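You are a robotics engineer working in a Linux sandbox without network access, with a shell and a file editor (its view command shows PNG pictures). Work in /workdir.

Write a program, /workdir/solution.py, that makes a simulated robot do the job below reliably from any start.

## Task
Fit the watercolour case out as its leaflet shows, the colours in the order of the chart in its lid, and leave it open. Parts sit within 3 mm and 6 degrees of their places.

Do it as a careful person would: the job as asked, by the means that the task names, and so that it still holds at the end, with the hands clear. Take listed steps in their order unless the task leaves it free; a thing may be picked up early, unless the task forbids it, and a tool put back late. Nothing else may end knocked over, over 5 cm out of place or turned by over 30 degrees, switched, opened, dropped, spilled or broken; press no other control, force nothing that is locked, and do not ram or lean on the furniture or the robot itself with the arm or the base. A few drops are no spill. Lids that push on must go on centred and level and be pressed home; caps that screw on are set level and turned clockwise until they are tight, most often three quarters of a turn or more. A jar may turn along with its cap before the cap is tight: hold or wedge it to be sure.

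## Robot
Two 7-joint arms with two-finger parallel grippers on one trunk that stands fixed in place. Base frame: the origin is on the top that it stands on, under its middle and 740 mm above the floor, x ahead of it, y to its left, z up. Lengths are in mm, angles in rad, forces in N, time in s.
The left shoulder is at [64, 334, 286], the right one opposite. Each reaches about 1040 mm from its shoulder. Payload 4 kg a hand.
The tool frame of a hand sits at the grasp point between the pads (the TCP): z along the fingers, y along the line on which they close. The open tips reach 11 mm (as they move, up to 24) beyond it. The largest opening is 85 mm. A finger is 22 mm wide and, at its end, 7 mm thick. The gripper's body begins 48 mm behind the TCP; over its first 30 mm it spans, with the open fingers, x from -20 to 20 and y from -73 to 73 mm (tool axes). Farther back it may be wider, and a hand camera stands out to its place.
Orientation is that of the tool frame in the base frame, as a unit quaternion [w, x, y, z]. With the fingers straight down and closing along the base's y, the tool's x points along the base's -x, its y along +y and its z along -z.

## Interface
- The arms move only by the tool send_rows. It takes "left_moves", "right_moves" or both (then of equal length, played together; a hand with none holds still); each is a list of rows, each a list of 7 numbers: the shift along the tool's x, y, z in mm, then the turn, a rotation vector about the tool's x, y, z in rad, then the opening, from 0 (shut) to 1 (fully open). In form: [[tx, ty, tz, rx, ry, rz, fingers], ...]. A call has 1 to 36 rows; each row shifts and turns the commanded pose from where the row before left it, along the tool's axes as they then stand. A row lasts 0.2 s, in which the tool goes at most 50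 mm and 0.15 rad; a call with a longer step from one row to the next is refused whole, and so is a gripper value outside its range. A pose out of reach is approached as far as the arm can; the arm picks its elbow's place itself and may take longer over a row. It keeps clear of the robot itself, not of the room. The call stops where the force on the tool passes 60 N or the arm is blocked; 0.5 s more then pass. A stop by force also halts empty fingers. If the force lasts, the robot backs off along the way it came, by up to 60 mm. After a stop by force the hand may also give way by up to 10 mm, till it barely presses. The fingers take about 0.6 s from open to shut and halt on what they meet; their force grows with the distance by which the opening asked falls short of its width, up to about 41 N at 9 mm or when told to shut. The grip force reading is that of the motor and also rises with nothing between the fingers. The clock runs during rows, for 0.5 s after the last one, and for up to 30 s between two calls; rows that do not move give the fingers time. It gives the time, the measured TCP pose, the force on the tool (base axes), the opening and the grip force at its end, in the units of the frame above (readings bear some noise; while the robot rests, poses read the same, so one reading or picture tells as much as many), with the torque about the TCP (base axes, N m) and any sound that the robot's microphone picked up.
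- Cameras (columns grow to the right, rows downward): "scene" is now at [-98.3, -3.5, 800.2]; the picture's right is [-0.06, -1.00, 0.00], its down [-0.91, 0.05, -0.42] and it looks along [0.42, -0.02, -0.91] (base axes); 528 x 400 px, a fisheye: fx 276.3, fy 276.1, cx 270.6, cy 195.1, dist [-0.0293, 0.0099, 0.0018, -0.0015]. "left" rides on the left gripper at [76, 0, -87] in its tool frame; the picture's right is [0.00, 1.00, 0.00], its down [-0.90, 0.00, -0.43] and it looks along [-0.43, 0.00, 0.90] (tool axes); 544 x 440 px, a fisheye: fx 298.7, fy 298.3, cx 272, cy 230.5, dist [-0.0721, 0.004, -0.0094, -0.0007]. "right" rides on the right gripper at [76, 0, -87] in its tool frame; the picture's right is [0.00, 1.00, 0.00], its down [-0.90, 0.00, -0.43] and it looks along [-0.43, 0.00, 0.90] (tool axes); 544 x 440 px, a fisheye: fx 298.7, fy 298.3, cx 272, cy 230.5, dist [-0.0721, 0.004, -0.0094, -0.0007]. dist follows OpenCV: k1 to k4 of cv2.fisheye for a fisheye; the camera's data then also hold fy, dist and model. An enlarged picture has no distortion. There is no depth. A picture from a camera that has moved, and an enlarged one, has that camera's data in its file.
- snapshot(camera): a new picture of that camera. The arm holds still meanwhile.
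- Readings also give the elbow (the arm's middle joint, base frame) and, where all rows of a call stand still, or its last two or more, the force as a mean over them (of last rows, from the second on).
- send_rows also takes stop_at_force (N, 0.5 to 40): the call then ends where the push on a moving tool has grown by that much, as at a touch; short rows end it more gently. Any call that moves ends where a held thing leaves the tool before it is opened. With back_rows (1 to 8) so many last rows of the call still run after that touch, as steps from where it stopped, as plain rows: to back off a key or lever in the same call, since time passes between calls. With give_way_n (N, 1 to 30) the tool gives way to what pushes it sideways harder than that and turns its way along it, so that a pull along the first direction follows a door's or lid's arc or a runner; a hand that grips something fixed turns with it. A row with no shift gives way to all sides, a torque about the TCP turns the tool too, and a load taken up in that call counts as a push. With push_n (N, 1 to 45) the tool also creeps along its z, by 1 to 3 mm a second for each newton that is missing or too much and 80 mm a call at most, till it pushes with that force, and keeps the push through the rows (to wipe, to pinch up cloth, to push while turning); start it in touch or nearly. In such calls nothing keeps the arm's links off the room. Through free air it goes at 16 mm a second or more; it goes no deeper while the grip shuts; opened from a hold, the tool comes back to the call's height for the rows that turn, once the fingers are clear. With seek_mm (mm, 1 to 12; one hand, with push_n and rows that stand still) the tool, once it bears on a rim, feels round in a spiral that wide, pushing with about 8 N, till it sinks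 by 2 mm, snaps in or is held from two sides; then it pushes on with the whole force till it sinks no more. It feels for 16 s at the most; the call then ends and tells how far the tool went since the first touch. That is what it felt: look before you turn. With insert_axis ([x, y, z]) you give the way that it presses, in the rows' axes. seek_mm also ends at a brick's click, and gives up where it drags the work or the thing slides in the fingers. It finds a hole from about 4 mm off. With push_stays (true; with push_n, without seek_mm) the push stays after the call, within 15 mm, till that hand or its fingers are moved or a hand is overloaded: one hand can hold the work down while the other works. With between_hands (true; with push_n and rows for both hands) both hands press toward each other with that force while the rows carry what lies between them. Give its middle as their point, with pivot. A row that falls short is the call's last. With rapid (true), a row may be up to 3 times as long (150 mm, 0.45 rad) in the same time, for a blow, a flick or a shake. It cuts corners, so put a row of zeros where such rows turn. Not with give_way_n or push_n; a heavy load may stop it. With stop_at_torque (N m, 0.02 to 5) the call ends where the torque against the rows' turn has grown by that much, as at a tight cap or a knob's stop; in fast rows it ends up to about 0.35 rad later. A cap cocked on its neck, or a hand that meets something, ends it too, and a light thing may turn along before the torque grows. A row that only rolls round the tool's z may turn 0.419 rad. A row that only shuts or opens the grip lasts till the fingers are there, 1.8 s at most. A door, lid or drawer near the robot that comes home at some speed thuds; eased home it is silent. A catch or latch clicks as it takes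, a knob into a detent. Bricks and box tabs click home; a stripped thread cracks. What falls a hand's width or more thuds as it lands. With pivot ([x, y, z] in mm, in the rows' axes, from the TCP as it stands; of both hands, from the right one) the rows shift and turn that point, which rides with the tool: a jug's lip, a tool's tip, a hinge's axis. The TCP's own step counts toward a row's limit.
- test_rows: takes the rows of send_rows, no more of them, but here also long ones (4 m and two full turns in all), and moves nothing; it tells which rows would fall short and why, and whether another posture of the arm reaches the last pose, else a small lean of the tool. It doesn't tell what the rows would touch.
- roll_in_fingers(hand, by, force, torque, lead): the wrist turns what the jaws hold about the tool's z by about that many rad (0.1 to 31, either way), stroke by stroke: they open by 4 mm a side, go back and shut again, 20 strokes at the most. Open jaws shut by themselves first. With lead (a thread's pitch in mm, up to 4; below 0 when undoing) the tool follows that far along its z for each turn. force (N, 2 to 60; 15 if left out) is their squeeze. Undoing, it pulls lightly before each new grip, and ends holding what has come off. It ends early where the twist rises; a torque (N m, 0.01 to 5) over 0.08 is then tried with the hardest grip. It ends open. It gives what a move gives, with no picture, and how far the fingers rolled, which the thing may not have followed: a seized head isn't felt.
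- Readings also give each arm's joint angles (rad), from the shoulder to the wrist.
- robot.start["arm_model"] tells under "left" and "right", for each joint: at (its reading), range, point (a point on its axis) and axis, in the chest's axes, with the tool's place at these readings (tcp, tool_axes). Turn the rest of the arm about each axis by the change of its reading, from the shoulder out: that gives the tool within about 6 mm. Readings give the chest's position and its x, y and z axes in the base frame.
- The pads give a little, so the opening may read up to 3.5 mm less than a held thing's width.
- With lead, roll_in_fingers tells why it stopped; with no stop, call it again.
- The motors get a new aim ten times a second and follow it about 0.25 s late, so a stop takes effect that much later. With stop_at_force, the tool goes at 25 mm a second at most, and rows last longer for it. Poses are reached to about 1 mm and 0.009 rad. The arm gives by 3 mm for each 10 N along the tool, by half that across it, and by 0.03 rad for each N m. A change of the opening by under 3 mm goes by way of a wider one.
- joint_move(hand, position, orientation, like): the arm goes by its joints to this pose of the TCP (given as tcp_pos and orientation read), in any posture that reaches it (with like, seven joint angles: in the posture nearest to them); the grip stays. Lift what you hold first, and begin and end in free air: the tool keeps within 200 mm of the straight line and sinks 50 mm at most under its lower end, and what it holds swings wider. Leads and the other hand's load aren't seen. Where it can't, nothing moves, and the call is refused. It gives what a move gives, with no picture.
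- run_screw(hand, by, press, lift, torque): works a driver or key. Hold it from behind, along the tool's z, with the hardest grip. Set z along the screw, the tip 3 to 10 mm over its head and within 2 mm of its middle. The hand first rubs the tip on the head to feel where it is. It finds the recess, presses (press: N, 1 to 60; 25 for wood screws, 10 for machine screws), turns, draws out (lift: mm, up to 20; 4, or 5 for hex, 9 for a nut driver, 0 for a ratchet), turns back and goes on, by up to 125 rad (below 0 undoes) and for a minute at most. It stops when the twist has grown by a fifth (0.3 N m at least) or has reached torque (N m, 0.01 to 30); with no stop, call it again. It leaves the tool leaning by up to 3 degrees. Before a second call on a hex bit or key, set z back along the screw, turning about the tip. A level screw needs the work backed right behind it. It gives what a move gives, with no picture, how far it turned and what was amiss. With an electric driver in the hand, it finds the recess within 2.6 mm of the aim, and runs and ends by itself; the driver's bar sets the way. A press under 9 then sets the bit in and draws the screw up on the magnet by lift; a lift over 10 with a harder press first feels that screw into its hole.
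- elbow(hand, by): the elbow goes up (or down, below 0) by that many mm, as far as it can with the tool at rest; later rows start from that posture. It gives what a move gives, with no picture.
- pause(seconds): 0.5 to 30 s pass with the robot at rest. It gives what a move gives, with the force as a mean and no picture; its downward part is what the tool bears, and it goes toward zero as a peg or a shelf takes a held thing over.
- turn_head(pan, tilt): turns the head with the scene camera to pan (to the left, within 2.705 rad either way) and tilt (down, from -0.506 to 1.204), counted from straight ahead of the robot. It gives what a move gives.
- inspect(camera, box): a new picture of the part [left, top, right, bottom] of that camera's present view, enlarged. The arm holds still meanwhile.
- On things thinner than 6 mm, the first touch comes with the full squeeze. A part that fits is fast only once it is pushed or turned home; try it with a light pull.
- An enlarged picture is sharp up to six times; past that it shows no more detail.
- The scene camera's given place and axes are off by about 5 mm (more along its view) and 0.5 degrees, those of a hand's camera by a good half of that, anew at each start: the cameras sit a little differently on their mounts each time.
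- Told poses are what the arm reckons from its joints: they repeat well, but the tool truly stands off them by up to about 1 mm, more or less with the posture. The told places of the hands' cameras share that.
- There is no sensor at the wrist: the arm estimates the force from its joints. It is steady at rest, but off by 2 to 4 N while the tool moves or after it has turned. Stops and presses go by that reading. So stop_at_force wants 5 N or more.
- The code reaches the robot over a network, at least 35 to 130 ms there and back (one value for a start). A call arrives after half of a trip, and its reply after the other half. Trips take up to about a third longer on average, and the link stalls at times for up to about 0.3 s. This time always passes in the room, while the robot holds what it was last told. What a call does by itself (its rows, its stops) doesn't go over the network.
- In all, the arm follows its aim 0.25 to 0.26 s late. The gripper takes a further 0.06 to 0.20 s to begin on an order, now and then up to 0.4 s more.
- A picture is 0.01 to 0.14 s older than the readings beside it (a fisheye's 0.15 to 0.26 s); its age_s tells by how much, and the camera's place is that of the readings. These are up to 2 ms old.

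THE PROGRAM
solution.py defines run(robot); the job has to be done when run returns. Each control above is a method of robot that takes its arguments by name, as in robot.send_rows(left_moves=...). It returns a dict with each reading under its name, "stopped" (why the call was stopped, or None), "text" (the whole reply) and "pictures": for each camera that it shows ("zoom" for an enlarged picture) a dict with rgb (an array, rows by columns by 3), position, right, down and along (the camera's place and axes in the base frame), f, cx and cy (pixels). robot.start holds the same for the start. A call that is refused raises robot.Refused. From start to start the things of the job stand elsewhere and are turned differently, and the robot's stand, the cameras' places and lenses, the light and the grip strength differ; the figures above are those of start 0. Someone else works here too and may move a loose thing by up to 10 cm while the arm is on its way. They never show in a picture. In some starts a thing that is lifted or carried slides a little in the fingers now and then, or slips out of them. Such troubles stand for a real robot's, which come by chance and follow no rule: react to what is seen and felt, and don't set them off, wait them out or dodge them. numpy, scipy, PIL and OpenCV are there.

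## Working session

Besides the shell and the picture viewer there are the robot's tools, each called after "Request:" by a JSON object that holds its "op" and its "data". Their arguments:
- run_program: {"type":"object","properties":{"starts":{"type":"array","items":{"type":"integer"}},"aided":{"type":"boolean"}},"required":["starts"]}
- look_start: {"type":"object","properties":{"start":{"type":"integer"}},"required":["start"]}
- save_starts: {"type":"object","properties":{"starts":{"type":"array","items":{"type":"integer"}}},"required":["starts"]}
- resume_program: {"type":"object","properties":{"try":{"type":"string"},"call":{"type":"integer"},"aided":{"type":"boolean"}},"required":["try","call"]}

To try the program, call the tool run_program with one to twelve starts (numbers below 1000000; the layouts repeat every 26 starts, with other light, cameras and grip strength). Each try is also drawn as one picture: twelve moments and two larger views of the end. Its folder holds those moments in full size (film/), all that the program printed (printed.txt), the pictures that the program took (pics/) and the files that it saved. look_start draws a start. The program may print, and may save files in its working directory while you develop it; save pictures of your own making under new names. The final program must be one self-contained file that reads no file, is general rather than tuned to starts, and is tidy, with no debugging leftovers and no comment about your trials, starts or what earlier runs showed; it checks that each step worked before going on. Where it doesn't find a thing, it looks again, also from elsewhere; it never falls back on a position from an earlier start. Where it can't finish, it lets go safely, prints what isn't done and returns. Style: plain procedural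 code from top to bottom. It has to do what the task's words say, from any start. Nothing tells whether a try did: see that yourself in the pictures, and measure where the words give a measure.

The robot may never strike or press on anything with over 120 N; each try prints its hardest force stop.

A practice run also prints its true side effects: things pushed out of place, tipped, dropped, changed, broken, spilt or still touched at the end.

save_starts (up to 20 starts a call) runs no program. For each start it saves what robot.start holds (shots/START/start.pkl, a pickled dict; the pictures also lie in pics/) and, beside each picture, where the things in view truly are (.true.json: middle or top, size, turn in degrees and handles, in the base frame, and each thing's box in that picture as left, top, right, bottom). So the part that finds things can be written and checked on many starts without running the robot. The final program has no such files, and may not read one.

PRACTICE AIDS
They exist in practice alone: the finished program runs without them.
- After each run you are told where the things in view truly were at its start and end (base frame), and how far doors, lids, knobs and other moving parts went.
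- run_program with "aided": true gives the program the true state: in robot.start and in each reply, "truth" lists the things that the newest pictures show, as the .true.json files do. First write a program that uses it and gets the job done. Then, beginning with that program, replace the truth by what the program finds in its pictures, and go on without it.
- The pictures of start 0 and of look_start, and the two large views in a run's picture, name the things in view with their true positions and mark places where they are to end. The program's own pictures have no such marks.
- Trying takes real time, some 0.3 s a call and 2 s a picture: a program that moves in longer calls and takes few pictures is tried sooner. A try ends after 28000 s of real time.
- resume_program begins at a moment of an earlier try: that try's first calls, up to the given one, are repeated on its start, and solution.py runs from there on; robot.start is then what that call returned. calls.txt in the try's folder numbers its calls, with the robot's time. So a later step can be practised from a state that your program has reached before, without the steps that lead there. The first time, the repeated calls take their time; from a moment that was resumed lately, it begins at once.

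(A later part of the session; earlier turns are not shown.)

Request:
{"op": "run_program", "data": {"starts": [1,4,6,7,8], "aided": true}}

```text
start 1: the program ran to its end; ended at 324 s after 205 calls; force stops 0; side effects: none; picture: runs/027_start1/film.png
truly, at the start (base frame, mm): pan rail middle [466.0, -425.0, 15.0], turned 90.0 degrees; pan rail middle [466.0, -235.0, 15.0], turned 90.0 degrees; watercolour block middle [391.0, -80.0, 17.0], turned 90.0 degrees; watercolour block middle [311.0, -500.0, 17.0], turned 96.0 degrees; watercolour block middle [311.0, -160.0, 17.0], turned 85.0 degrees; watercolour block middle [391.0, -580.0, 17.0], turned 88.0 degrees; watercolour block middle [311.0, -580.0, 17.0], turned 97.0 degrees; watercolour block middle [391.0, -160.0, 17.0], turned 86.0 degrees; watercolour block middle [391.0, -500.0, 17.0], turned 86.0 degrees; watercolour block middle [311.0, -80.0, 17.0], turned 97.0 degrees; mixing well middle [231.0, -160.0, 18.0], turned 90.0 degrees; brass dipper middle [231.0, -80.0, 22.0], turned 90.0 degrees; travel brush middle [235.0, -545.0, 23.0], turned 90.0 degrees; watercolour case lid middle [204.0, -330.0, 89.0], turned to 105.0 degrees (shut 0.0, open 105.0); paint box board middle [351.0, -330.0, 13.0], turned 90.0 degrees; watercolour case middle [316.0, -330.0, 22.0], turned 90.0 degrees
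truly, at the end (base frame, mm): pan rail middle [275.0, -359.0, 21.0], turned 91.0 degrees; pan rail middle [352.0, -358.0, 21.0], turned 91.0 degrees; watercolour block middle [276.0, -413.0, 27.0], turned 91.0 degrees; watercolour block middle [332.0, -484.0, 17.0], turned -84.0 degrees; watercolour block middle [311.0, -160.0, 17.0], turned 85.0 degrees; watercolour block middle [391.0, -580.0, 17.0], turned 88.0 degrees; watercolour block middle [311.0, -580.0, 17.0], turned 97.0 degrees; watercolour block middle [391.0, -160.0, 17.0], turned 86.0 degrees; watercolour block middle [391.0, -500.0, 17.0], turned 86.0 degrees; watercolour block middle [311.0, -80.0, 17.0], turned 97.0 degrees; mixing well middle [231.0, -160.0, 18.0], turned 90.0 degrees; brass dipper middle [231.0, -80.0, 22.0], turned 90.0 degrees; travel brush middle [235.0, -545.0, 23.0], turned 90.0 degrees; watercolour case lid middle [202.0, -332.0, 88.0], turned to 105.0 degrees (shut 0.0, open 105.0); watercolour case middle [313.0, -330.0, 22.0], turned 91.0 degrees; paint box board middle [351.0, -330.0, 13.0], turned 90.0 degrees
truly, parts that move: watercolour case lid turns from 0 (shut) to 105 (open) degrees: 105 at the start, 105 to 105 on the way, 105 at the end
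  colour 1  #26 ([284, -413, 30], 13) -> ([284, -413, 30], 13)
not down colour 1 of the chart 130.2
not down colour 1 of the chart 147.6
set_in failed colour 1 of the chart 159.4
  colour 1  #42 ([395, -79, 17], 0) -> ([394, -80, 15], 0)
  colour 2  #60 ([332, -484, 17], 180) -> None
  colour 2  #81 ([332, -484, 17], 180) -> None
  colour 2  #102 ([332, -484, 17], 180) -> ([276, -413, 26], 0)
pick failed colour 2 of the chart 297.5
  colour 2  #112 ([332, -484, 17], 180) -> None
Not done: ['colour 2 of the chart', 'colour 3 of the chart', 'colour 4 of the chart', 'colour 5 of the chart', 'colour 6 of the chart', 'colour 7 of the chart', 'colour 8 of the chart', 'dipper', 'well', 'brush']

start 4: the program ran to its end; ended at 675 s after 492 calls; force stops 0; side effects: none; picture: runs/027_start4/film.png
truly, at the start (base frame, mm): pan rail middle [466.0, -375.0, 15.0], turned 90.0 degrees; pan rail middle [466.0, -185.0, 15.0], turned 90.0 degrees; watercolour block middle [391.0, -30.0, 17.0], turned 90.0 degrees; watercolour block middle [311.0, -450.0, 17.0], turned 96.0 degrees; watercolour block middle [311.0, -110.0, 17.0], turned 85.0 degrees; watercolour block middle [391.0, -530.0, 17.0], turned 88.0 degrees; watercolour block middle [311.0, -530.0, 17.0], turned 97.0 degrees; watercolour block middle [391.0, -110.0, 17.0], turned 86.0 degrees; watercolour block middle [391.0, -450.0, 17.0], turned 86.0 degrees; watercolour block middle [311.0, -30.0, 17.0], turned 97.0 degrees; mixing well middle [231.0, -110.0, 18.0], turned 90.0 degrees; brass dipper middle [231.0, -30.0, 22.0], turned 90.0 degrees; travel brush middle [236.0, -495.0, 23.0], turned 90.0 degrees; empty paint tube middle [261.0, 148.0, 45.0], turned 90.0 degrees;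 watercolour case lid middle [204.0, -280.0, 89.0], turned to 105.0 degrees (shut 0.0, open 105.0); watercolour case middle [316.0, -280.0, 22.0], turned 90.0 degrees
truly, at the end (base frame, mm): pan rail middle [276.0, -308.0, 21.0], turned 90.0 degrees; pan rail middle [354.0, -308.0, 21.0], turned 90.0 degrees; watercolour block middle [275.0, -361.0, 27.0], turned 90.0 degrees; watercolour block middle [276.0, -326.0, 27.0], turned 91.0 degrees; watercolour block middle [276.0, -289.0, 27.0], turned 90.0 degrees; watercolour block middle [276.0, -253.0, 27.0], turned 90.0 degrees; watercolour block middle [354.0, -361.0, 27.0], turned 90.0 degrees; watercolour block middle [355.0, -326.0, 27.0], turned 90.0 degrees; watercolour block middle [355.0, -289.0, 27.0], turned 90.0 degrees; watercolour block middle [354.0, -254.0, 27.0], turned 89.0 degrees; mixing well middle [351.0, -200.0, 24.0], turned 111.0 degrees; brass dipper middle [279.0, -198.0, 28.0], turned 90.0 degrees; travel brush middle [316.0, -308.0, 32.0], turned 90.0 degrees; watercolour case lid middle [204.0, -279.0, 88.0], turned to 105.0 degrees (shut 0.0, open 105.0); watercolour case middle [315.0, -279.0, 22.0], turned 90.0 degrees; paint box board middle [351.0, -280.0, 13.0], turned 90.0 degrees
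truly, parts that move: watercolour case lid turns from 0 (shut) to 105 (open) degrees: 105 at the start, 105 to 105 on the way, 105 at the end
  rail by t #14 ([282, -310, 31], 18) -> ([283, -310, 31], 19)
  front rai #30 ([422, -234, 15], 0) -> ([423, -234, 14], 0)
  colour 1  #46 ([388, -39, 17], 0) -> ([389, -39, 17], 0)
  colour 2  #64 ([324, -370, 33], 11) -> ([325, -370, 33], 11)
  colour 3  #82 ([324, -271, 42], 0) -> ([324, -271, 42], 0)
  colour 4  #100 ([280, -254, 30], 12) -> ([281, -254, 30], 12)
set_in failed colour 4 of the chart 350.1
  colour 4  #111 ([392, -530, 17], 0) -> ([393, -530, 17], 0)
  dipper #170 ([328, -133, 22], 0) -> ([329, -133, 23], 0)
  well #186 ([340, -159, 29], 29) -> ([341, -159, 30], 29)
  brush #202 ([325, -388, 30], 21) -> ([322, -388, 23], 12)
Not done: []

start 6: the program ran to its end; ended at 562 s after 421 calls; force stops 0; side effects: none; picture: runs/027_start6/film.png
truly, at the start (base frame, mm): pan rail middle [466.0, -425.0, 15.0], turned 90.0 degrees; pan rail middle [466.0, -235.0, 15.0], turned 90.0 degrees; watercolour block middle [391.0, -80.0, 17.0], turned 90.0 degrees; watercolour block middle [311.0, -500.0, 17.0], turned 96.0 degrees; watercolour block middle [311.0, -160.0, 17.0], turned 85.0 degrees; watercolour block middle [391.0, -580.0, 17.0], turned 88.0 degrees; watercolour block middle [311.0, -580.0, 17.0], turned 97.0 degrees; watercolour block middle [391.0, -160.0, 17.0], turned 86.0 degrees; watercolour block middle [391.0, -500.0, 17.0], turned 86.0 degrees; watercolour block middle [311.0, -80.0, 17.0], turned 97.0 degrees; mixing well middle [231.0, -160.0, 18.0], turned 90.0 degrees; brass dipper middle [231.0, -80.0, 22.0], turned 90.0 degrees; travel brush middle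 [235.0, -545.0, 23.0], turned 90.0 degrees; empty paint tube middle [261.0, 98.0, 45.0], turned 90.0 degrees; brass nozzle middle [261.0, 158.0, 29.0], turned 90.0 degrees; paint box board middle [351.0, -330.0, 13.0], turned 90.0 degrees
truly, at the end (base frame, mm): pan rail middle [278.0, -358.0, 21.0], turned 90.0 degrees; pan rail middle [355.0, -358.0, 21.0], turned 90.0 degrees; watercolour block middle [278.0, -412.0, 27.0], turned 89.0 degrees; watercolour block middle [278.0, -376.0, 27.0], turned 90.0 degrees; watercolour block middle [278.0, -340.0, 27.0], turned 90.0 degrees; watercolour block middle [278.0, -304.0, 27.0], turned 90.0 degrees; watercolour block middle [355.0, -412.0, 27.0], turned 90.0 degrees; watercolour block middle [354.0, -376.0, 27.0], turned 90.0 degrees; watercolour block middle [355.0, -341.0, 27.0], turned 90.0 degrees; watercolour block middle [355.0, -304.0, 27.0], turned 90.0 degrees; mixing well middle [351.0, -249.0, 24.0], turned 90.0 degrees; brass dipper middle [279.0, -249.0, 28.0], turned 90.0 degrees; travel brush middle [316.0, -360.0, 32.0], turned 90.0 degrees; watercolour case lid middle [204.0, -329.0, 88.0], turned to 105.0 degrees (shut 0.0, open 105.0); watercolour case middle [316.0, -329.0, 22.0], turned 90.0 degrees; paint box board middle [351.0, -330.0, 13.0], turned 90.0 degrees
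truly, parts that move: watercolour case lid turns from 0 (shut) to 105 (open) degrees: 105 at the start, 105 to 105 on the way, 105 at the end
  rail by t #14 ([280, -359, 24], 8) -> ([280, -359, 24], 8)
  front rai #30 ([412, -295, 21], 16) -> ([412, -295, 22], 16)
  colour 1  #46 ([315, -410, 34], 0) -> ([315, -410, 33], 0)
  colour 5  #88 ([317, -580, 17], 0) -> ([317, -579, 17], 0)
  dipper #130 ([325, -158, 22], 0) -> ([325, -159, 22], 0)
  well #146 ([342, -208, 29], 28) -> ([342, -208, 28], 28)
  brush #162 ([325, -526, 15], 47) -> ([324, -525, 12], 3)
not down brush 548.7
Not done: []

start 7: the program ran to its end; ended at 569 s after 441 calls; force stops 0; side effects: none; picture: runs/027_start7/film.png
truly, at the start (base frame, mm): pan rail middle [466.0, -425.0, 15.0], turned 90.0 degrees; pan rail middle [466.0, -235.0, 15.0], turned 90.0 degrees; watercolour block middle [391.0, -80.0, 17.0], turned 90.0 degrees; watercolour block middle [311.0, -500.0, 17.0], turned 96.0 degrees; watercolour block middle [311.0, -160.0, 17.0], turned 85.0 degrees; watercolour block middle [391.0, -580.0, 17.0], turned 88.0 degrees; watercolour block middle [311.0, -580.0, 17.0], turned 97.0 degrees; watercolour block middle [391.0, -160.0, 17.0], turned 86.0 degrees; watercolour block middle [391.0, -500.0, 17.0], turned 86.0 degrees; watercolour block middle [311.0, -80.0, 17.0], turned 97.0 degrees; mixing well middle [231.0, -160.0, 18.0], turned 90.0 degrees; brass dipper middle [231.0, -80.0, 22.0], turned 90.0 degrees; travel brush middle [236.0, -545.0, 23.0], turned 90.0 degrees; empty paint tube middle [261.0, 98.0, 45.0], turned 90.0 degrees; paint box board middle [351.0, -330.0, 13.0], turned 90.0 degrees; watercolour case middle [316.0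, -330.0, 22.0], turned 90.0 degrees
truly, at the end (base frame, mm): pan rail middle [277.0, -357.0, 21.0], turned 90.0 degrees; pan rail middle [354.0, -357.0, 21.0], turned 90.0 degrees; watercolour block middle [277.0, -411.0, 27.0], turned 90.0 degrees; watercolour block middle [276.0, -375.0, 27.0], turned 90.0 degrees; watercolour block middle [276.0, -339.0, 27.0], turned 89.0 degrees; watercolour block middle [276.0, -303.0, 27.0], turned 90.0 degrees; watercolour block middle [354.0, -411.0, 27.0], turned 90.0 degrees; watercolour block middle [355.0, -375.0, 27.0], turned 89.0 degrees; watercolour block middle [354.0, -339.0, 27.0], turned 90.0 degrees; watercolour block middle [354.0, -303.0, 27.0], turned 89.0 degrees; mixing well middle [351.0, -248.0, 24.0], turned 107.0 degrees; brass dipper middle [279.0, -248.0, 28.0], turned 89.0 degrees; travel brush middle [315.0, -358.0, 32.0], turned 90.0 degrees; watercolour case lid middle [204.0, -329.0, 88.0], turned to 105.0 degrees (shut 0.0, open 105.0); watercolour case middle [316.0, -329.0, 22.0], turned 90.0 degrees; paint box board middle [351.0, -330.0, 13.0], turned 90.0 degrees
truly, parts that move: watercolour case lid turns from 0 (shut) to 105 (open) degrees: 105 at the start, 105 to 105 on the way, 105 at the end
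  rail by t #14 ([315, -358, 40], 0) -> ([315, -358, 40], 0)
  front rai #30 ([357, -360, 28], 0) -> ([357, -360, 27], 0)
  colour 5  #78 ([354, -410, 30], 20) -> ([354, -410, 30], 20)
  colour 8  #112 ([335, -165, 17], 0) -> ([336, -165, 17], 0)
  dipper #130 ([325, -179, 22], 0) -> ([326, -179, 23], 0)
  well #146 ([339, -205, 27], 25) -> ([339, -205, 28], 24)
  brush #162 ([315, -469, 24], 106) -> ([314, -469, 24], 9)
not down brush 555.2
Not done: []

start 8: the program ran to its end; ended at 666 s after 505 calls; force stops 0; side effects: none; picture: runs/027_start8/film.png
truly, at the start (base frame, mm): pan rail middle [466.0, -425.0, 15.0], turned 90.0 degrees; pan rail middle [466.0, -235.0, 15.0], turned 90.0 degrees; watercolour block middle [391.0, -80.0, 17.0], turned 90.0 degrees; watercolour block middle [311.0, -500.0, 17.0], turned 96.0 degrees; watercolour block middle [311.0, -160.0, 17.0], turned 85.0 degrees; watercolour block middle [391.0, -580.0, 17.0], turned 88.0 degrees; watercolour block middle [311.0, -580.0, 17.0], turned 97.0 degrees; watercolour block middle [391.0, -160.0, 17.0], turned 86.0 degrees; watercolour block middle [391.0, -500.0, 17.0], turned 86.0 degrees; watercolour block middle [311.0, -80.0, 17.0], turned 97.0 degrees; mixing well middle [231.0, -160.0, 18.0], turned 90.0 degrees; brass dipper middle [231.0, -80.0, 22.0], turned 90.0 degrees; travel brush middle [236.0, -545.0, 23.0], turned 90.0 degrees; painting t-shirt middle [362.0, -774.0, 38.0], its own corners (two of the hem, then the upper outer ends) [[370.0, -854.0, 6.0], [359.0, -782.0, 5.0], [460.0, -725.0, 5.0], [286.0, -829.0, 5.0]], the middle of its top edge [386.0, -686.0, 12.0], 20% lying open; basket middle [371.0, -778.0, 35.0], turned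 0.0 degrees; paint box board middle [351.0, -330.0, 13.0], turned 90.0 degrees
truly, at the end (base frame, mm): pan rail middle [276.0, -357.0, 21.0], turned 90.0 degrees; pan rail middle [354.0, -358.0, 21.0], turned 90.0 degrees; watercolour block middle [276.0, -411.0, 27.0], turned 90.0 degrees; watercolour block middle [276.0, -375.0, 27.0], turned 90.0 degrees; watercolour block middle [276.0, -339.0, 27.0], turned 90.0 degrees; watercolour block middle [276.0, -303.0, 27.0], turned 90.0 degrees; watercolour block middle [355.0, -412.0, 27.0], turned 89.0 degrees; watercolour block middle [354.0, -376.0, 27.0], turned 90.0 degrees; watercolour block middle [355.0, -339.0, 27.0], turned 90.0 degrees; watercolour block middle [355.0, -304.0, 27.0], turned 89.0 degrees; mixing well middle [352.0, -249.0, 24.0], turned 89.0 degrees; brass dipper middle [280.0, -248.0, 28.0], turned 89.0 degrees; travel brush middle [316.0, -359.0, 32.0], turned 90.0 degrees; watercolour case lid middle [204.0, -328.0, 88.0], turned to 105.0 degrees (shut 0.0, open 105.0); watercolour case middle [316.0, -329.0, 22.0], turned 90.0 degrees; paint box board middle [351.0, -330.0, 13.0], turned 90.0 degrees
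truly, parts that move: watercolour case lid turns from 0 (shut) to 105 (open) degrees: 105 at the start, 105 to 105 on the way, 105 at the end
pick failed front rail 55.8
  front rai #30 ([458, -321, 15], 0) -> ([458, -321, 14], 0)
  colour 3  #62 ([323, -339, 34], 0) -> ([323, -339, 34], 0)
  colour 4  #80 ([314, -302, 34], 0) -> ([314, -302, 34], 0)
  colour 5  #98 ([354, -413, 27], 0) -> ([354, -413, 27], 0)
  colour 7  #124 ([424, -412, 17], 0) -> ([423, -412, 16], 0)
  dipper #150 ([324, -238, 35], 0) -> ([324, -238, 35], 0)
  well #166 ([338, -191, 24], 16) -> ([338, -191, 25], 16)
  brush #182 ([316, -357, 32], 15) -> None
  brush #191 ([316, -357, 32], 15) -> ([310, -357, 26], 0)
pick failed brush 603.5
  brush #201 ([316, -357, 32], 15) -> None
  brush #210 ([316, -357, 32], 15) -> ([313, -356, 32], 0)
not down brush 652.2
Not done: []
```

```bash
cd /workdir/dev; F='s/stopped in row \([0-9]*\) (right hand): the force on the tool changed by as muc/ROW\1/'; sed -n '/DROP/,$p' ../runs/027_start1/trace.txt | sed "$F" | grep -v "examine share\|SURVEY\|case_in" | sed -n '3,36p' | tr -s ' ' | cut -c1-130; echo ....; sed -n '/^brush grip/,$p' ../runs/027_start8/trace.txt | sed "$F" | grep -v "SURVEY\|case_in" | tr -s ' ' | cut -c1-110 | sed -n '8,22p;44,80p'; grep -h -A8 "^brush grip" ../runs/026_start5/trace.txt | grep part; for r in 4 6 7; do sed -n '/^brush grip/,$p' ../runs/027_start$r/trace.txt | grep "down\|sits_in\|sight_held" | tr -s ' '; done
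```

```text
 examined [ 282.38 -413.15 37.6 88.66 13.09]
colour 1 of the chart grip yaw 89 lean -0.0 off 0.23
 fit#33 sight_part share 0.94 d [ 0.11 -0.18 0.11 0.04 -0.01 0.06]
 part [ 282.53 -413.05 37.75 88.73 13.05]
 settle [ 0.16 -0.12 0.1 ] -0.0003 F [-0.5 -1. -0.7]
 move lower t 121.7 stopped None guard tcp [ 282.8 -413.2 53.3] F [1.2 0.2 2.1] w 50.5 []
 lowered to 53.3 short by 0.0
 move pick t 122.9 stopped None tcp [ 282.8 -413.2 53.5] F [0.4 0.4 2.8] w 40.9 []
 fit#34 sight_held share 0.55 d [ 0.41 0.01 0.28 -0.62 -1.36 -6.57]
 fit#35 sight_place share 0.71 d [-0.08 0.75 -0. -0.09 -0.09 -0.06]
 fit#36 sight_place share 0.71 d [ 0.08 0.48 0.03 -0.03 -0. 0.11]
 place [ 277.67 -411.64 33.63 89.4 0. ]
 move lower t 128.5 stopped None guard tcp [ 278.2 -411.7 58.7] F [-2.3 1.1 1.6] w 40.9 []
 lowered to 58.6 short by 0.1
 settle [ 0.25 -0.11 -0.1 ] 0.0009 F [-2.3 1.1 1.6]
 move lower t 130.2 stopped ROW5 guard tcp [ 277.7 -411.6 55.2] F [1.3 0.7 1.5] w 40.9 []
 lowered to 47.6 short by 7.6
 fit#37 sight_held share 0.62 d [ 0.3 0.1 0.38 -0.3 0.47 -1.29]
 FEEL not down [6.4 6.6 6.6 6.4]
 move lower_in t 147.6 stopped None guard tcp [ 277.3 -412.9 52.5] F [-1.1 2.8 8.9] w 40.9 []
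 fit#38 sight_held share 0.65 d [ 0.43 0.05 0.61 -0.24 -0.4 -0.17]
 FEEL not down [4.4 4.5 4.7 4.1]
 fit#39 sight_held share 0.54 d [-0.04 0.02 0.09 -0.13 0.52 0.53]
 move lower t 156.7 stopped stopped in row 16 (right hand): the force on the tool changed by as mu guard tcp [392.3 -80.5 43.5] F 
 lowered to 33.1 short by 10.4
 move let_go t 157.7 stopped None tcp [393.2 -81.1 43.2] F [0.3 0.7 1.4] w 46.5 []
 set_in False
 examined [394.39 -80.06 22.98 89.83 0. ]
colour 1 of the chart grip yaw 90 lean -0.0 off 0.0
 fit#49 sight_part share 0.92 d [ 0.16 -0.36 0.29 0. -0.05 -0.04]
 part [394.75 -79.9 23.26 89.79 0.05]
 settle [-0.35 0.64 -0.18] 0.0009 F [-0.9 -0.8 0.4]
 move lower t 189.1 stopped None guard tcp [394.5 -80.2 39.1] F [ 0.9 -0.1 1. ] w 50.5 []
 lowered to 38.8 short by 0.3
....
DROP at row 10 of 11
 set_in False
 fit#183 examine share 0.36 d [ 0.29 2.45 3.73 -0. -1. 0.49]
 fit#184 examine share 0.53 d [ 0.1 -1.91 4.76 0. -1.86 0.36]
 fit#185 examine share 0.46 d [-0.41 -0.65 1.69 -0. -1.81 -0.62]
 fit#186 examine share 0.47 d [-1.08 1.47 -3.07 0. -0.86 -0.5 ]
 fit#187 examine share 0.43 d [-2.01 1.94 -6.27 -0. 1.88 1.32]
 fit#188 examine share 0.30 d [-1.87 0.07 -0.68 0. -2.9 -1.35]
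 examined None
 fit#192 examine share 0.54 d [ 5.55 -3.05 6.08 -0.03 5.26 4.93]
 fit#193 examine share 0.59 d [ 2.63 1.04 2.78 0. -0.83 1.42]
 fit#194 examine share 0.47 d [ 0.08 0.29 1.59 0. -1.69 -0.73]
 fit#195 examine share 0.56 d [-3.12 3.73 -2.46 -0. -1.35 0.82]
 fit#196 examine share 0.39 d [-6.5 4.7 -6.14 -0. 2.39 1.56]
 fit#197 examine share 0.44 d [ 2.19 0.73 1.44 0. -1.62 1.79]
 settle [-0.23 -0.27 -0.03] -0.0015 F [0. 0. 0.3]
 move lower t 643.9 stopped None guard tcp [ 315.5 -356.4 52. ] F [0.2 0.9 3.3] w 21.5 []
 lowered to 51.5 short by 0.5
 move pick t 644.8 stopped None tcp [ 315.6 -356.3 51.6] F [-0.4 0.7 2.5] w 11.5 []
 fit#218 sight_held share 0.68 d [ 0.99 0.09 -0.8 0.01 -3.86 -0.25]
 fit#219 sight_place share 0.71 d [-0.61 -0.07 -0. 0.04 -0.03 -0.19]
 place [ 315.33 -357.9 31.46 89.47 0. ]
 move lower t 649.8 stopped None guard tcp [ 315.5 -356.8 62. ] F [ 0.3 -0.3 0.7] w 11.5 []
 lowered to 62.0 short by -0.0
 settle [-0.01 -0.25 0.03] -0.0023 F [ 0.3 -0.3 0.7]
 move lower t 652.2 stopped None guard tcp [ 315.5 -357.2 51.7] F [ 0.1 -0.8 5.1] w 11.5 []
 lowered to 51.0 short by 0.7
 fit#220 sight_held share 0.65 d [ 0.55 0.01 1. -0. -3.48 -0.18]
 FEEL not down [ 4.9 -4.5 0.1 0.2]
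 fit#221 sight_held share 0.70 d [-0.28 0.02 -0.37 0.01 0.35 0.08]
 fit#222 sight_place share 0.81 d [-0.21 0.22 0. 0.01 0.03 -0.03]
 place [ 315.12 -357.69 31.46 89.43 0. ]
 move lower t 656.4 stopped None guard tcp [ 315.6 -356. 61.2] F [ 0.1 -0.8 1.7] w 11.5 []
 lowered to 61.4 short by -0.2
 settle [-0.15 0.04 0.16] -0.0006 F [ 0.1 -0.8 1.7]
 move lower t 658.7 stopped None guard tcp [ 315.7 -356.5 52.1] F [ 0.8 -1.2 5.2] w 11.5 []
 lowered to 50.4 short by 1.7
 fit#223 sight_held share 0.71 d [ 0.5 -0.14 1.78 0.01 -1.7 0.05]
 down [ 4.1 -0.2 1.9 1.9]
 move let_go t 660.8 stopped None tcp [ 315. -355.9 52.1] F [ 0.7 -0.5 0.9] w 18.1 []
 set_in True
 fit#224 sight_place share 0.82 d [ 0.47 0.12 -0. 0.05 0.21 0.04]
 place [ 315.64 -357.58 31.46 89.47 0. ]
 fit#225 sits_in_place share 0.80 d [-0.19 0.28 2.1 -0.08 -1.59 0.2 ]
 sits True
   fit#209 sight_part share 0.71 d [ 0.42 -0.88 -0.84  0.    0.02  0.85]
  part [ 236.05 -545.12   22.16   90.23    0.02]
   fit#219 sight_part share 0.72 d [-0.29 -1.04 -1.41 -0.    0.    1.15]
  part [ 327.72 -501.48   16.74   90.45    8.43]
 fit#210 sight_held share 0.76 d [ 0.2 -0.37 1.45 0. -0.97 -0.25]
 fit#212 sight_held share 0.74 d [ 1.5 0.06 3.61 0. -1.71 0.08]
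 down [4.1 0.1 2.1 2.1]
 fit#214 sits_in_place share 0.79 d [ 0.97 -0.28 2.17 -0.05 -1.86 0.1 ]
 fit#170 sight_held share 0.75 d [-0.14 0.24 2.18 0.01 2.1 -0.24]
 fit#172 sight_held share 0.66 d [ 1.24 0.45 -0.82 0. -5.13 -0.41]
 FEEL not down [ 5. -7.8 -1.4 -1.4]
 fit#173 sight_held share 0.66 d [-0.25 0.02 -0.01 0.01 0.68 0.05]
 fit#175 sight_held share 0.69 d [ 0.18 -0.11 1.45 -0. -0.56 -0.01]
 down [ 2.9 -0.2 1.4 1.4]
 fit#177 sits_in_place share 0.85 d [-1.42 -0.19 2.06 -0.06 -1.74 0.06]
 fit#170 sight_held share 0.72 d [ 1.18 0.07 -0.73 0. -3.15 -0.29]
 fit#172 sight_held share 0.70 d [ 0.53 -0.08 0.24 0. -3.21 -0.03]
 FEEL not down [ 4.5 -4.1 0.2 0.2]
 fit#173 sight_held share 0.63 d [-0.39 0.07 -0.24 0.01 0.84 -0.02]
 fit#175 sight_held share 0.67 d [ 0.51 -0.08 1.19 0.01 -2.31 0.01]
 down [ 4.2 -2.5 0.9 0.8]
 fit#177 sits_in_place share 0.80 d [ 0.08 0.59 1.89 -0.07 -1.39 0.14]
```

```bash
cd /workdir/dev; ls; wc -l p*.py; cat build.sh; cat p1_geo.py
```

```text
G.py
_e.py
_t.py
b1.py
base.py
build.sh
bundle.py
he0.npy
he0.py
m_case.py
m_cup.py
m_cup2.py
m_cup3.py
m_cup4.py
m_f2.py
m_fing.py
m_lid.py
m_lid2.py
m_mv.py
m_parts.py
meas.py
p1_geo.py
p2_find.py
p3_arm.py
p4_job.py
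show.py
stats.py
sub.py
t_find.py
t_fing.py
t_held.py
tail_drop.py
tail_gap.py
tail_ins.py
tail_log.py
tail_nudge.py
tail_survey.py
tools.py
  374 p1_geo.py
  131 p2_find.py
  138 p3_arm.py
  360 p4_job.py
 1003 total
#!/bin/sh
# build.sh [dev|drop]: writes /workdir/solution.py from the parts (dev: with the logging tail)
cd /workdir/dev && cat p[0-9]_*.py > ../solution.py
[ -n "$1" ] && cat tail_log.py >> ../solution.py
[ "$1" = drop ] && cat tail_drop.py >> ../solution.py
python3 -m py_compile ../solution.py && wc -l ../solution.py; rm -rf ../__pycache__
"""Fit out the watercolour case as its leaflet shows, with the right hand and its camera.

The order is the leaflet's: the two pan rails, the row of colours by the hinge, the front row,
the dipper and the mixing well, the brush. The order of the colours is read from the lid's chart.
Poses are 4 x 4 matrices in the base frame; lengths are in mm and angles in rad.
"""
from itertools import product
from types import SimpleNamespace

import cv2
import numpy as np
from scipy.ndimage import gaussian_filter, gaussian_filter1d, maximum_filter, maximum_filter1d
from scipy.optimize import linear_sum_assignment
from scipy.spatial.transform import Rotation

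# ---------------------------------------------------------------- sizes of the set and the hand
# A thing's frame has z up and its origin in the middle of its top face (the brush: of its axis,
# with x toward the tip). The fingers close along its y.
# The case's x runs from the hinge to its front, its y from the rails to the round pockets.
BOARD_TOP = 9.0
POCKET_DEPTH = 7.0
RAIL_POCKETS = {"rail by the hinge": (-38.5, -29.0), "front rail": (38.5, -29.0)}
PAN_POCKETS = [-54.0, -18.0, 18.0, 54.0]
CUP_POCKETS = {"dipper": (-36.7, 80.0), "well": (35.1, 80.0)}
BRUSH_PLACE = (0.0, -29.0, 10.0)
BRUSH_RESTS = (-65.0, 7.0)
PART_KINDS = ("rail", "block", "dipper", "well", "brush")
HALF = {"case": (74.0, 114.0), "rail": (25.0, 75.0), "block": (13.0, 20.0), "dipper": (20.0, 20.0),
        "well": (26.0, 26.0), "brush": (72.0, 6.0)}
HEIGHT = {"case": 13.0, "rail": 11.0, "block": 15.0, "dipper": 26.0, "well": 18.0, "brush": 6.0}
# The turn after which a thing looks the same again; zero for the round ones.
SYMMETRY = {"case": 2 * np.pi, "rail": np.pi, "block": np.pi, "dipper": 0.0, "well": 0.0, "brush": 2 * np.pi}
# The edges that show on the round parts, each with its radius and its depth below the top.
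CUP_RINGS = {"dipper": [("top", 19.9, 0.9), ("top", 17.9, 0.1), ("floor", 17.6, 18.7), ("floor", 13.1, 22.8),
                        ("foot", 20.0, 25.4)],
             "well": [("top", 25.9, 0.6), ("top", 23.95, 0.0), ("floor", 23.9, 11.0), ("foot", 26.0, 17.3)]}
# The brush's outline: distance from its middle toward the tip, and radius there.
BRUSH_SHAPE = np.array([(-72, 4.3), (-52, 6.0), (45, 6.0), (56, 4.7), (60, 4.6), (72, 0.5)])
# The chart's frame has x up the lid from the hinge and z out of the paper. Its top row is first.
SWATCHES = np.array([(x, y, 0) for x in (99.0, 50.3) for y in (69.5, 23.8, -22.0, -67.7)])
HINGE_X = -74.0
LID_ANGLE = np.radians(105)
CHART_BEHIND_HINGE = 12.0
FULL_OPENING = 85.0
SHOULDER = np.array([60.0, -330.0, 286.0])
WRIST_LENGTH = 310.0
WRIST_FROM_SHOULDER = 247.0
PLAN_HEIGHT = 23.0

# For each kind: the width that is gripped, how far the fingertips go below its origin, and the
# opening before and after. A rail is held by the two outer walls between its pockets.
GRIPS = {"rail": (80.8, 6.7, 85.0, 85.0), "block": (40.0, 7.2, 50.0, 46.0), "dipper": (40.0, 12.0, 48.0, 45.0),
         "well": (52.0, 9.0, 60.0, 57.0), "brush": (12.0, 4.5, 22.0, 18.0)}

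X, Y, Z = np.eye(3)


# ---------------------------------------------------------------- poses
def pose(position=(0, 0, 0), turn=(0, 0, 0)):
    T = np.eye(4)
    T[:3, :3] = Rotation.from_rotvec(turn).as_matrix()
    T[:3, 3] = position
    return T


def flat_pose(x, y, z, yaw=0.0):
    return pose((x, y, z), (0, 0, yaw))


def shifted(T, by):
    return pose(by) @ T


def turned(T, about, turn):
    return pose(about, turn) @ pose(-about) @ T


def between(A, B):
    """B as seen from A."""
    return np.linalg.inv(A) @ B


def six(T):
    return np.r_[T[:3, 3], Rotation.from_matrix(T[:3, :3]).as_rotvec()]


def apply(T, points):
    return np.asarray(points, float) @ T[:3, :3].T + T[:3, 3]


def yaw_of(T):
    return np.arctan2(T[1, 0] - T[0, 1] * np.sign(T[2, 2]), T[0, 0] + T[1, 1] * np.sign(T[2, 2]))


def tilt_of(T):
    return np.arccos(min(1.0, abs(T[2, 2])))


def levelled(T):
    return flat_pose(*T[:3, 3], yaw_of(T))


def wrapped(angle, period=2 * np.pi):
    return (angle + period / 2) % period - period / 2


FINGERS_DOWN = pose(turn=(np.pi, 0, 0))
NOMINAL_MOUNT = pose((76.5, 0, -86), (0, -0.445, 0)) @ pose(turn=(0, 0, np.pi / 2))


def tip_reach(width):
    """How far the fingertips reach beyond the TCP at this opening."""
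    return np.sqrt(57.15 ** 2 - (width / 2 - 5.4) ** 2) - 32.5


# ---------------------------------------------------------------- cameras
# A view is a picture's dict with two more entries: "pose" (right, down, along) and "hidden",
# the boxes (pose, half sizes) that may stand between the camera and what it looks at.
def project(view, points):
    x, y, z = apply(np.linalg.inv(view["pose"]), np.atleast_2d(points)).T
    if view.get("dist") is None:
        scale = 1 / np.maximum(z, 1.0)
    else:
        radius = np.hypot(x, y) + 1e-9
        angle = np.arctan2(radius, z)
        scale = angle * (1 + sum(k * angle ** (2 * i + 2) for i, k in enumerate(view["dist"]))) / radius
    return np.stack([view["cx"] + view["f"] * x * scale,
                     view["cy"] + view.get("fy", view["f"]) * y * scale], 1)


def in_sight(view, points, margin=6):
    uv = project(view, points)
    rows, columns = view["rgb"].shape[:2]
    seen = (uv > margin).all(1) & (uv < [columns - margin, rows - margin]).all(1)
    for box, half in view["hidden"]:
        to_box = np.linalg.inv(box)
        eye = apply(to_box, view["pose"][:3, 3])
        ray = apply(to_box, np.atleast_2d(points)) - eye + 1e-9
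        ends = np.stack([(-half - eye) / ray, (half - eye) / ray])
        enter, leave = ends.min(0).max(1), ends.max(0).min(1)
        seen &= ~((enter < leave) & (enter < 1) & (leave > 0))
    return seen


def sample(image, uv):
    uv = uv.astype(np.float32)
    return cv2.remap(image, uv[..., 0], uv[..., 1], cv2.INTER_LINEAR, borderMode=cv2.BORDER_REPLICATE)


def colours_at(view, points):
    return sample(view["rgb"].astype(np.float32), project(view, points)[None])[0]


def hand_boxes(tool, width):
    tip = tip_reach(width)
    boxes = [((0, 0, -75), (21, 75, 29))]
    for side in (-1, 1):
        boxes.append(((0, side * (width / 2 + 3.3), tip - 18), (11.5, 4.2, 18.5)))
        boxes.append(((0, side * (width / 2 + 10), tip - 22), (8, 4.5, 17)))
        boxes.append(((0, side * (width / 2 + 16), tip - 52), (20, 17, 14)))
    return [(tool @ pose(middle), np.array(half, float)) for middle, half in boxes]


def part_box(kind, T, grow=1.0):
    top = HEIGHT[kind] if kind == "brush" else 0.0
    return (T @ pose((0, 0, (top - HEIGHT[kind]) / 2)),
            np.array([*HALF[kind], (top + HEIGHT[kind]) / 2]) + grow)


def behind(view, boxes):
    return {**view, "hidden": view["hidden"] + list(boxes)}


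# ---------------------------------------------------------------- edge models
# A model is an array of marks, short pieces of edge. A mark holds four vectors: its middle, half
# its length, the way to its whiter side (zero if unknown) and the normal of the face that must be
# turned to the camera for it to show.
def line(a, b, facing, whiter=(0, 0, 0), step=6.0):
    a, b = np.array(a, float), np.array(b, float)
    count = max(1, round(np.linalg.norm(b - a) / step))
    return [[a + (b - a) * (i + 0.5) / count, (b - a) / count / 2, whiter, facing] for i in range(count)]


def facing_of(edge, outward):
    return {"top": Z, "foot": outward, "floor": -outward}[edge]


def rectangle(middle, half_x, half_y, edge, whiter_outside=0, step=6.0):
    marks = []
    for out, far, along, length in ((X, half_x, Y, half_y), (Y, half_y, X, half_x)):
        for outward in (out, -out):
            centre, arm = np.array(middle) + outward * far, along * (length - 2.0)
            marks += line(centre - arm, centre + arm, facing_of(edge, outward), outward * whiter_outside, step)
    return marks


def circle(middle, radius, edge):
    marks = []
    for angle in np.linspace(0, 2 * np.pi, 32, endpoint=False):
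        outward = np.array([np.cos(angle), np.sin(angle), 0])
        marks.append([middle + outward * radius, np.cross(Z, outward) * 1.7, 0 * Z, facing_of(edge, outward)])
    return marks


def case_marks(filled):
    """The case's edges, with the floors of its pockets but for those that are named in filled."""
    marks = [m for m in rectangle((0, 0, 0), 74, 114, "top", step=8) if m[0][0] > -73]
    marks += [m for m in rectangle((0, 0, -11.7), 74, 114, "foot", step=16) if m[0][0] > -73]
    for name, (x, y) in RAIL_POCKETS.items():
        marks += rectangle((x, y, 0), 25.65, 75.6, "top")
        if name not in filled:
            marks += rectangle((x, y, -6.7), 25.65, 75.6, "floor", step=9)
    for name, (x, y) in CUP_POCKETS.items():
        marks += circle((x, y, 0), HALF[name][0] + 0.6, "top")
        if name not in filled:
            marks += circle((x, y, -6.4), HALF[name][0] + 0.6, "floor")
    return np.array(marks, float)


def rail_marks(with_foot):
    marks = rectangle((0, 0, 0), 24.94, 74.7, "top")
    if with_foot:
        marks += rectangle((0, 0, -9.75), 24.94, 74.7, "foot", 1)
    for y in PAN_POCKETS:
        marks += rectangle((0, y, 0), 20.35, 13.45, "top", step=8)
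        marks += rectangle((0, y, -7), 20.35, 13.45, "floor", step=12)
    return np.array(marks, float)


def block_marks(with_foot):
    marks = rectangle((0, 0, 0), 13, 20, "top", -1, 4) + rectangle((0, 0, -0.3), 11.75, 18.7, "top", 1, 4)
    if with_foot:
        marks += rectangle((0, 0, -13.4), 13, 20, "foot", step=6)
    return np.array(marks, float)


def cup_marks(kind, with_foot):
    return np.array([mark for edge, radius, depth in CUP_RINGS[kind] if with_foot or edge != "foot"
                     for mark in circle((0, 0, -depth), radius, edge)], float)


def brush_marks(T, view):
    """The outline of the round brush as this view sees it."""
    eye = apply(np.linalg.inv(T), view["pose"][:3, 3]) * (Y + Z)
    far = np.linalg.norm(eye)
    up, across = eye / far, np.cross(X, eye / far)
    marks = []
    for side in (-1, 1):
        outline = [X * s + r * (up * r / far + side * across) for s, r in BRUSH_SHAPE]
        for a, b in zip(outline, outline[1:]):
            marks += line(a, b, up, step=5)
    for (s, r), whiter in zip(BRUSH_SHAPE[[0, 2, 3]], (0 * X, X, -X)):
        arc = [X * s + r * (up * np.cos(a) + across * np.sin(a)) for a in np.linspace(-1.1, 1.1, 6)]
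        for a, b in zip(arc, arc[1:]):
            marks += line(a, b, up, whiter)
    return np.array(marks, float)


def marks_at(T, marks):
    return marks @ T[:3, :3].T + np.outer([1, 0, 0, 0], T[:3, 3])


def chart_marks():
    return np.array([m for middle in SWATCHES for m in rectangle(middle, 16.5, 20.4, "top", 1, 8)], float)


def finger_marks(width):
    """The finger pads in the tool's frame: the light strip on their side, and their outline."""
    tip = tip_reach(width)
    top = tip - 37.5
    marks = []
    for side in (-1, 1):
        face, inner, outer = (side * (width / 2 + y) for y in (0.0, 1.6, 6.6))
        marks += line((11, inner, top + 2), (11, inner, tip - 6), X, side * Y, 4)
        marks += line((11, outer, top + 2), (11, outer, tip - 6), X, step=4)
        marks += line((11, inner + side * 0.5, top), (11, outer - side * 0.5, top), X, step=1.3)
        marks += line((10.2, inner, tip - 2.3), (10.2, outer - side * 0.7, tip - 2.3), X, Z, 1.1)
        marks += line((-11, face, top + 2), (-11, face, tip - 7), X, -side * Y, 4)
        marks += line((-5, face, tip), (5, face, tip), X, -side * Y, 3)
    return np.array(marks, float)


# ---------------------------------------------------------------- fitting a model to pictures
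def edge_profiles(view, marks, T, reach):
    """For each mark in sight: the strength of the picture's edges along the line across it."""
    middle = apply(T, marks[:, 0])
    half, whiter, facing = (marks[:, i] @ T[:3, :3].T for i in (1, 2, 3))
    to_eye = view["pose"][:3, 3] - middle
    far = np.linalg.norm(to_eye, axis=1)
    keep = ((to_eye * facing).sum(1) > 0.12 * far) & in_sight(view, middle - half) & in_sight(view, middle + half)
    if keep.sum() < 4:
        return None
    middle, half, whiter = middle[keep], half[keep], whiter[keep]
    uv = project(view, middle)
    along = project(view, middle + half) - uv
    across = along[:, ::-1] * [-1, 1] / np.linalg.norm(along, axis=1)[:, None]
    sign = np.sign(((project(view, middle + 0.1 * whiter) - uv) * across).sum(1))[:, None]
    px_per_mm = view["f"] / np.median((middle - view["pose"][:3, 3]) @ view["pose"][:3, 2])
    count = int(2 * reach * px_per_mm) + 8
    offsets = np.arange(-count, count + 1) / 2
    grid = (uv[:, None, None] + along[:, None, None] * np.linspace(-1, 1, 9)[None, :, None, None]
            + across[:, None, None] * offsets[None, None, :, None])
    strips = np.sqrt(sample(view["rgb"].astype(np.float32), grid.reshape(-1, len(offsets), 2)) + 8)
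    strips = strips.reshape(len(uv), 9, -1, 3).mean(1)
    either = np.linalg.norm(gaussian_filter1d(strips, 1.8, axis=1, order=1), axis=2) / np.sqrt(3)
    signed = np.maximum(gaussian_filter1d(strips.min(2), 1.8, axis=1, order=1) * sign, 0)
    moved = [project(view, apply(T @ pose(d[:3], d[3:]), marks[keep, 0]))
             for d in np.diag([0.01] * 3 + [1e-4] * 3)]
    slopes = np.stack([((m - uv) * across).sum(1) for m in moved], 1) / ([0.01] * 3 + [1e-4] * 3)
    return SimpleNamespace(strength=2 * np.where(sign != 0, signed, either), offsets=offsets / px_per_mm,
                           slopes=slopes / px_per_mm, pixel=1 / px_per_mm)


def search(views, models, T, span):
    """The pose within span (six half ranges in T's own axes) at which most marks lie on edges,
    and the span that is left to search round it."""
    x, y, z = np.abs(models[0][:, 0]).max(0)
    scale = np.array([1, 1, 1, 0.7 * max(y, z), 0.7 * max(x, z), max(x, y)])
    extent = np.array(span) * scale
    step = 0.5
    while np.prod(2 * np.ceil(extent / step) + 1) > 60000:
        step *= 1.15
    axes = [np.arange(-np.ceil(e / step), np.ceil(e / step) + 1) * step for e in extent]
    trials = np.stack(np.meshgrid(*axes, indexing="ij"), -1).reshape(-1, 6) / scale
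    scores = np.zeros(len(trials), np.float32)
    for view, marks in zip(views, models):
        edges = edge_profiles(view, marks, T, np.linalg.norm(extent) + 2 * step)
        if edges is None:
            continue
        spacing = edges.pixel / 2
        worth = edges.strength ** 2 / (edges.strength ** 2 + 0.15 ** 2)
        worth = maximum_filter1d(worth, 2 * int(0.5 * step / spacing) + 1, axis=1).astype(np.float32)
        for row, slope in zip(worth, edges.slopes):
            index = np.rint((trials @ slope - edges.offsets[0]) / spacing).astype(int)
            scores += row[np.clip(index, 0, len(row) - 1)]
    best = trials[np.argmax(scores * (1 - 0.02 * ((trials * scale / (extent + step)) ** 2).sum(1)))]
    return T @ pose(best[:3], best[3:]), np.minimum(1.3 * step / scale, span)


def refine(views, models, T, expected, sigma):
    """Draws the marks onto the nearest edges. Gives the pose and the share of marks on an edge."""
    share = 0.0
    for width in (1.0, 0.6, 0.4, 0.4):
        slopes, gaps, weights, pixel = [], [], [], 0.0
        for view, marks in zip(views, models):
            edges = edge_profiles(view, marks, T, 2.5)
            if edges is None:
                continue
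            s, pixel = edges.strength, max(pixel, edges.pixel)
            peaks = (s[:, 1:-1] > s[:, :-2]) & (s[:, 1:-1] >= s[:, 2:])
            near = np.exp(-0.5 * (edges.offsets[1:-1] / max(width, pixel)) ** 2)
            at, rows = 1 + np.argmax(peaks * s[:, 1:-1] * near, axis=1), np.arange(len(s))
            a, b, c = s[rows, at - 1], s[rows, at], s[rows, at + 1]
            gaps.append(edges.offsets[at] + edges.pixel / 4 * np.clip((a - c) / (a - 2 * b + c - 1e-9), -1, 1))
            weights.append(b ** 2 / (b ** 2 + 0.12 ** 2))
            slopes.append(edges.slopes)
        if not gaps:
            return T, 0.0
        J, gap, weight = np.concatenate(slopes), np.concatenate(gaps), np.concatenate(weights)
        prior, pull, change = np.diag(0.3 ** 2 / np.square(sigma)), six(between(T, expected)), np.zeros(6)
        for _ in range(6):
            w = weight / (1 + ((gap - J @ change) / (0.5 * max(width, pixel))) ** 2)
            change = np.linalg.solve(J.T @ (J * w[:, None]) + prior, J.T @ (w * gap) + prior @ pull)
        T = T @ pose(change[:3], change[3:])
        share = np.sum(weight * (np.abs(gap - J @ change) < max(0.35, 0.8 * pixel))) / max(len(gap), 16)
    return T, share


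def fit(views, models, expected, span, sigma):
    """The pose near the expected one at which the models (one for each view) match the views."""
    T, span = search(views, models, expected, span)
    if span.max() > 0.8:
        T, _ = search(views, models, T, span)
    return max((refine(views, models, start, expected, sigma) for start in (expected, T)), key=lambda r: r[1])
```

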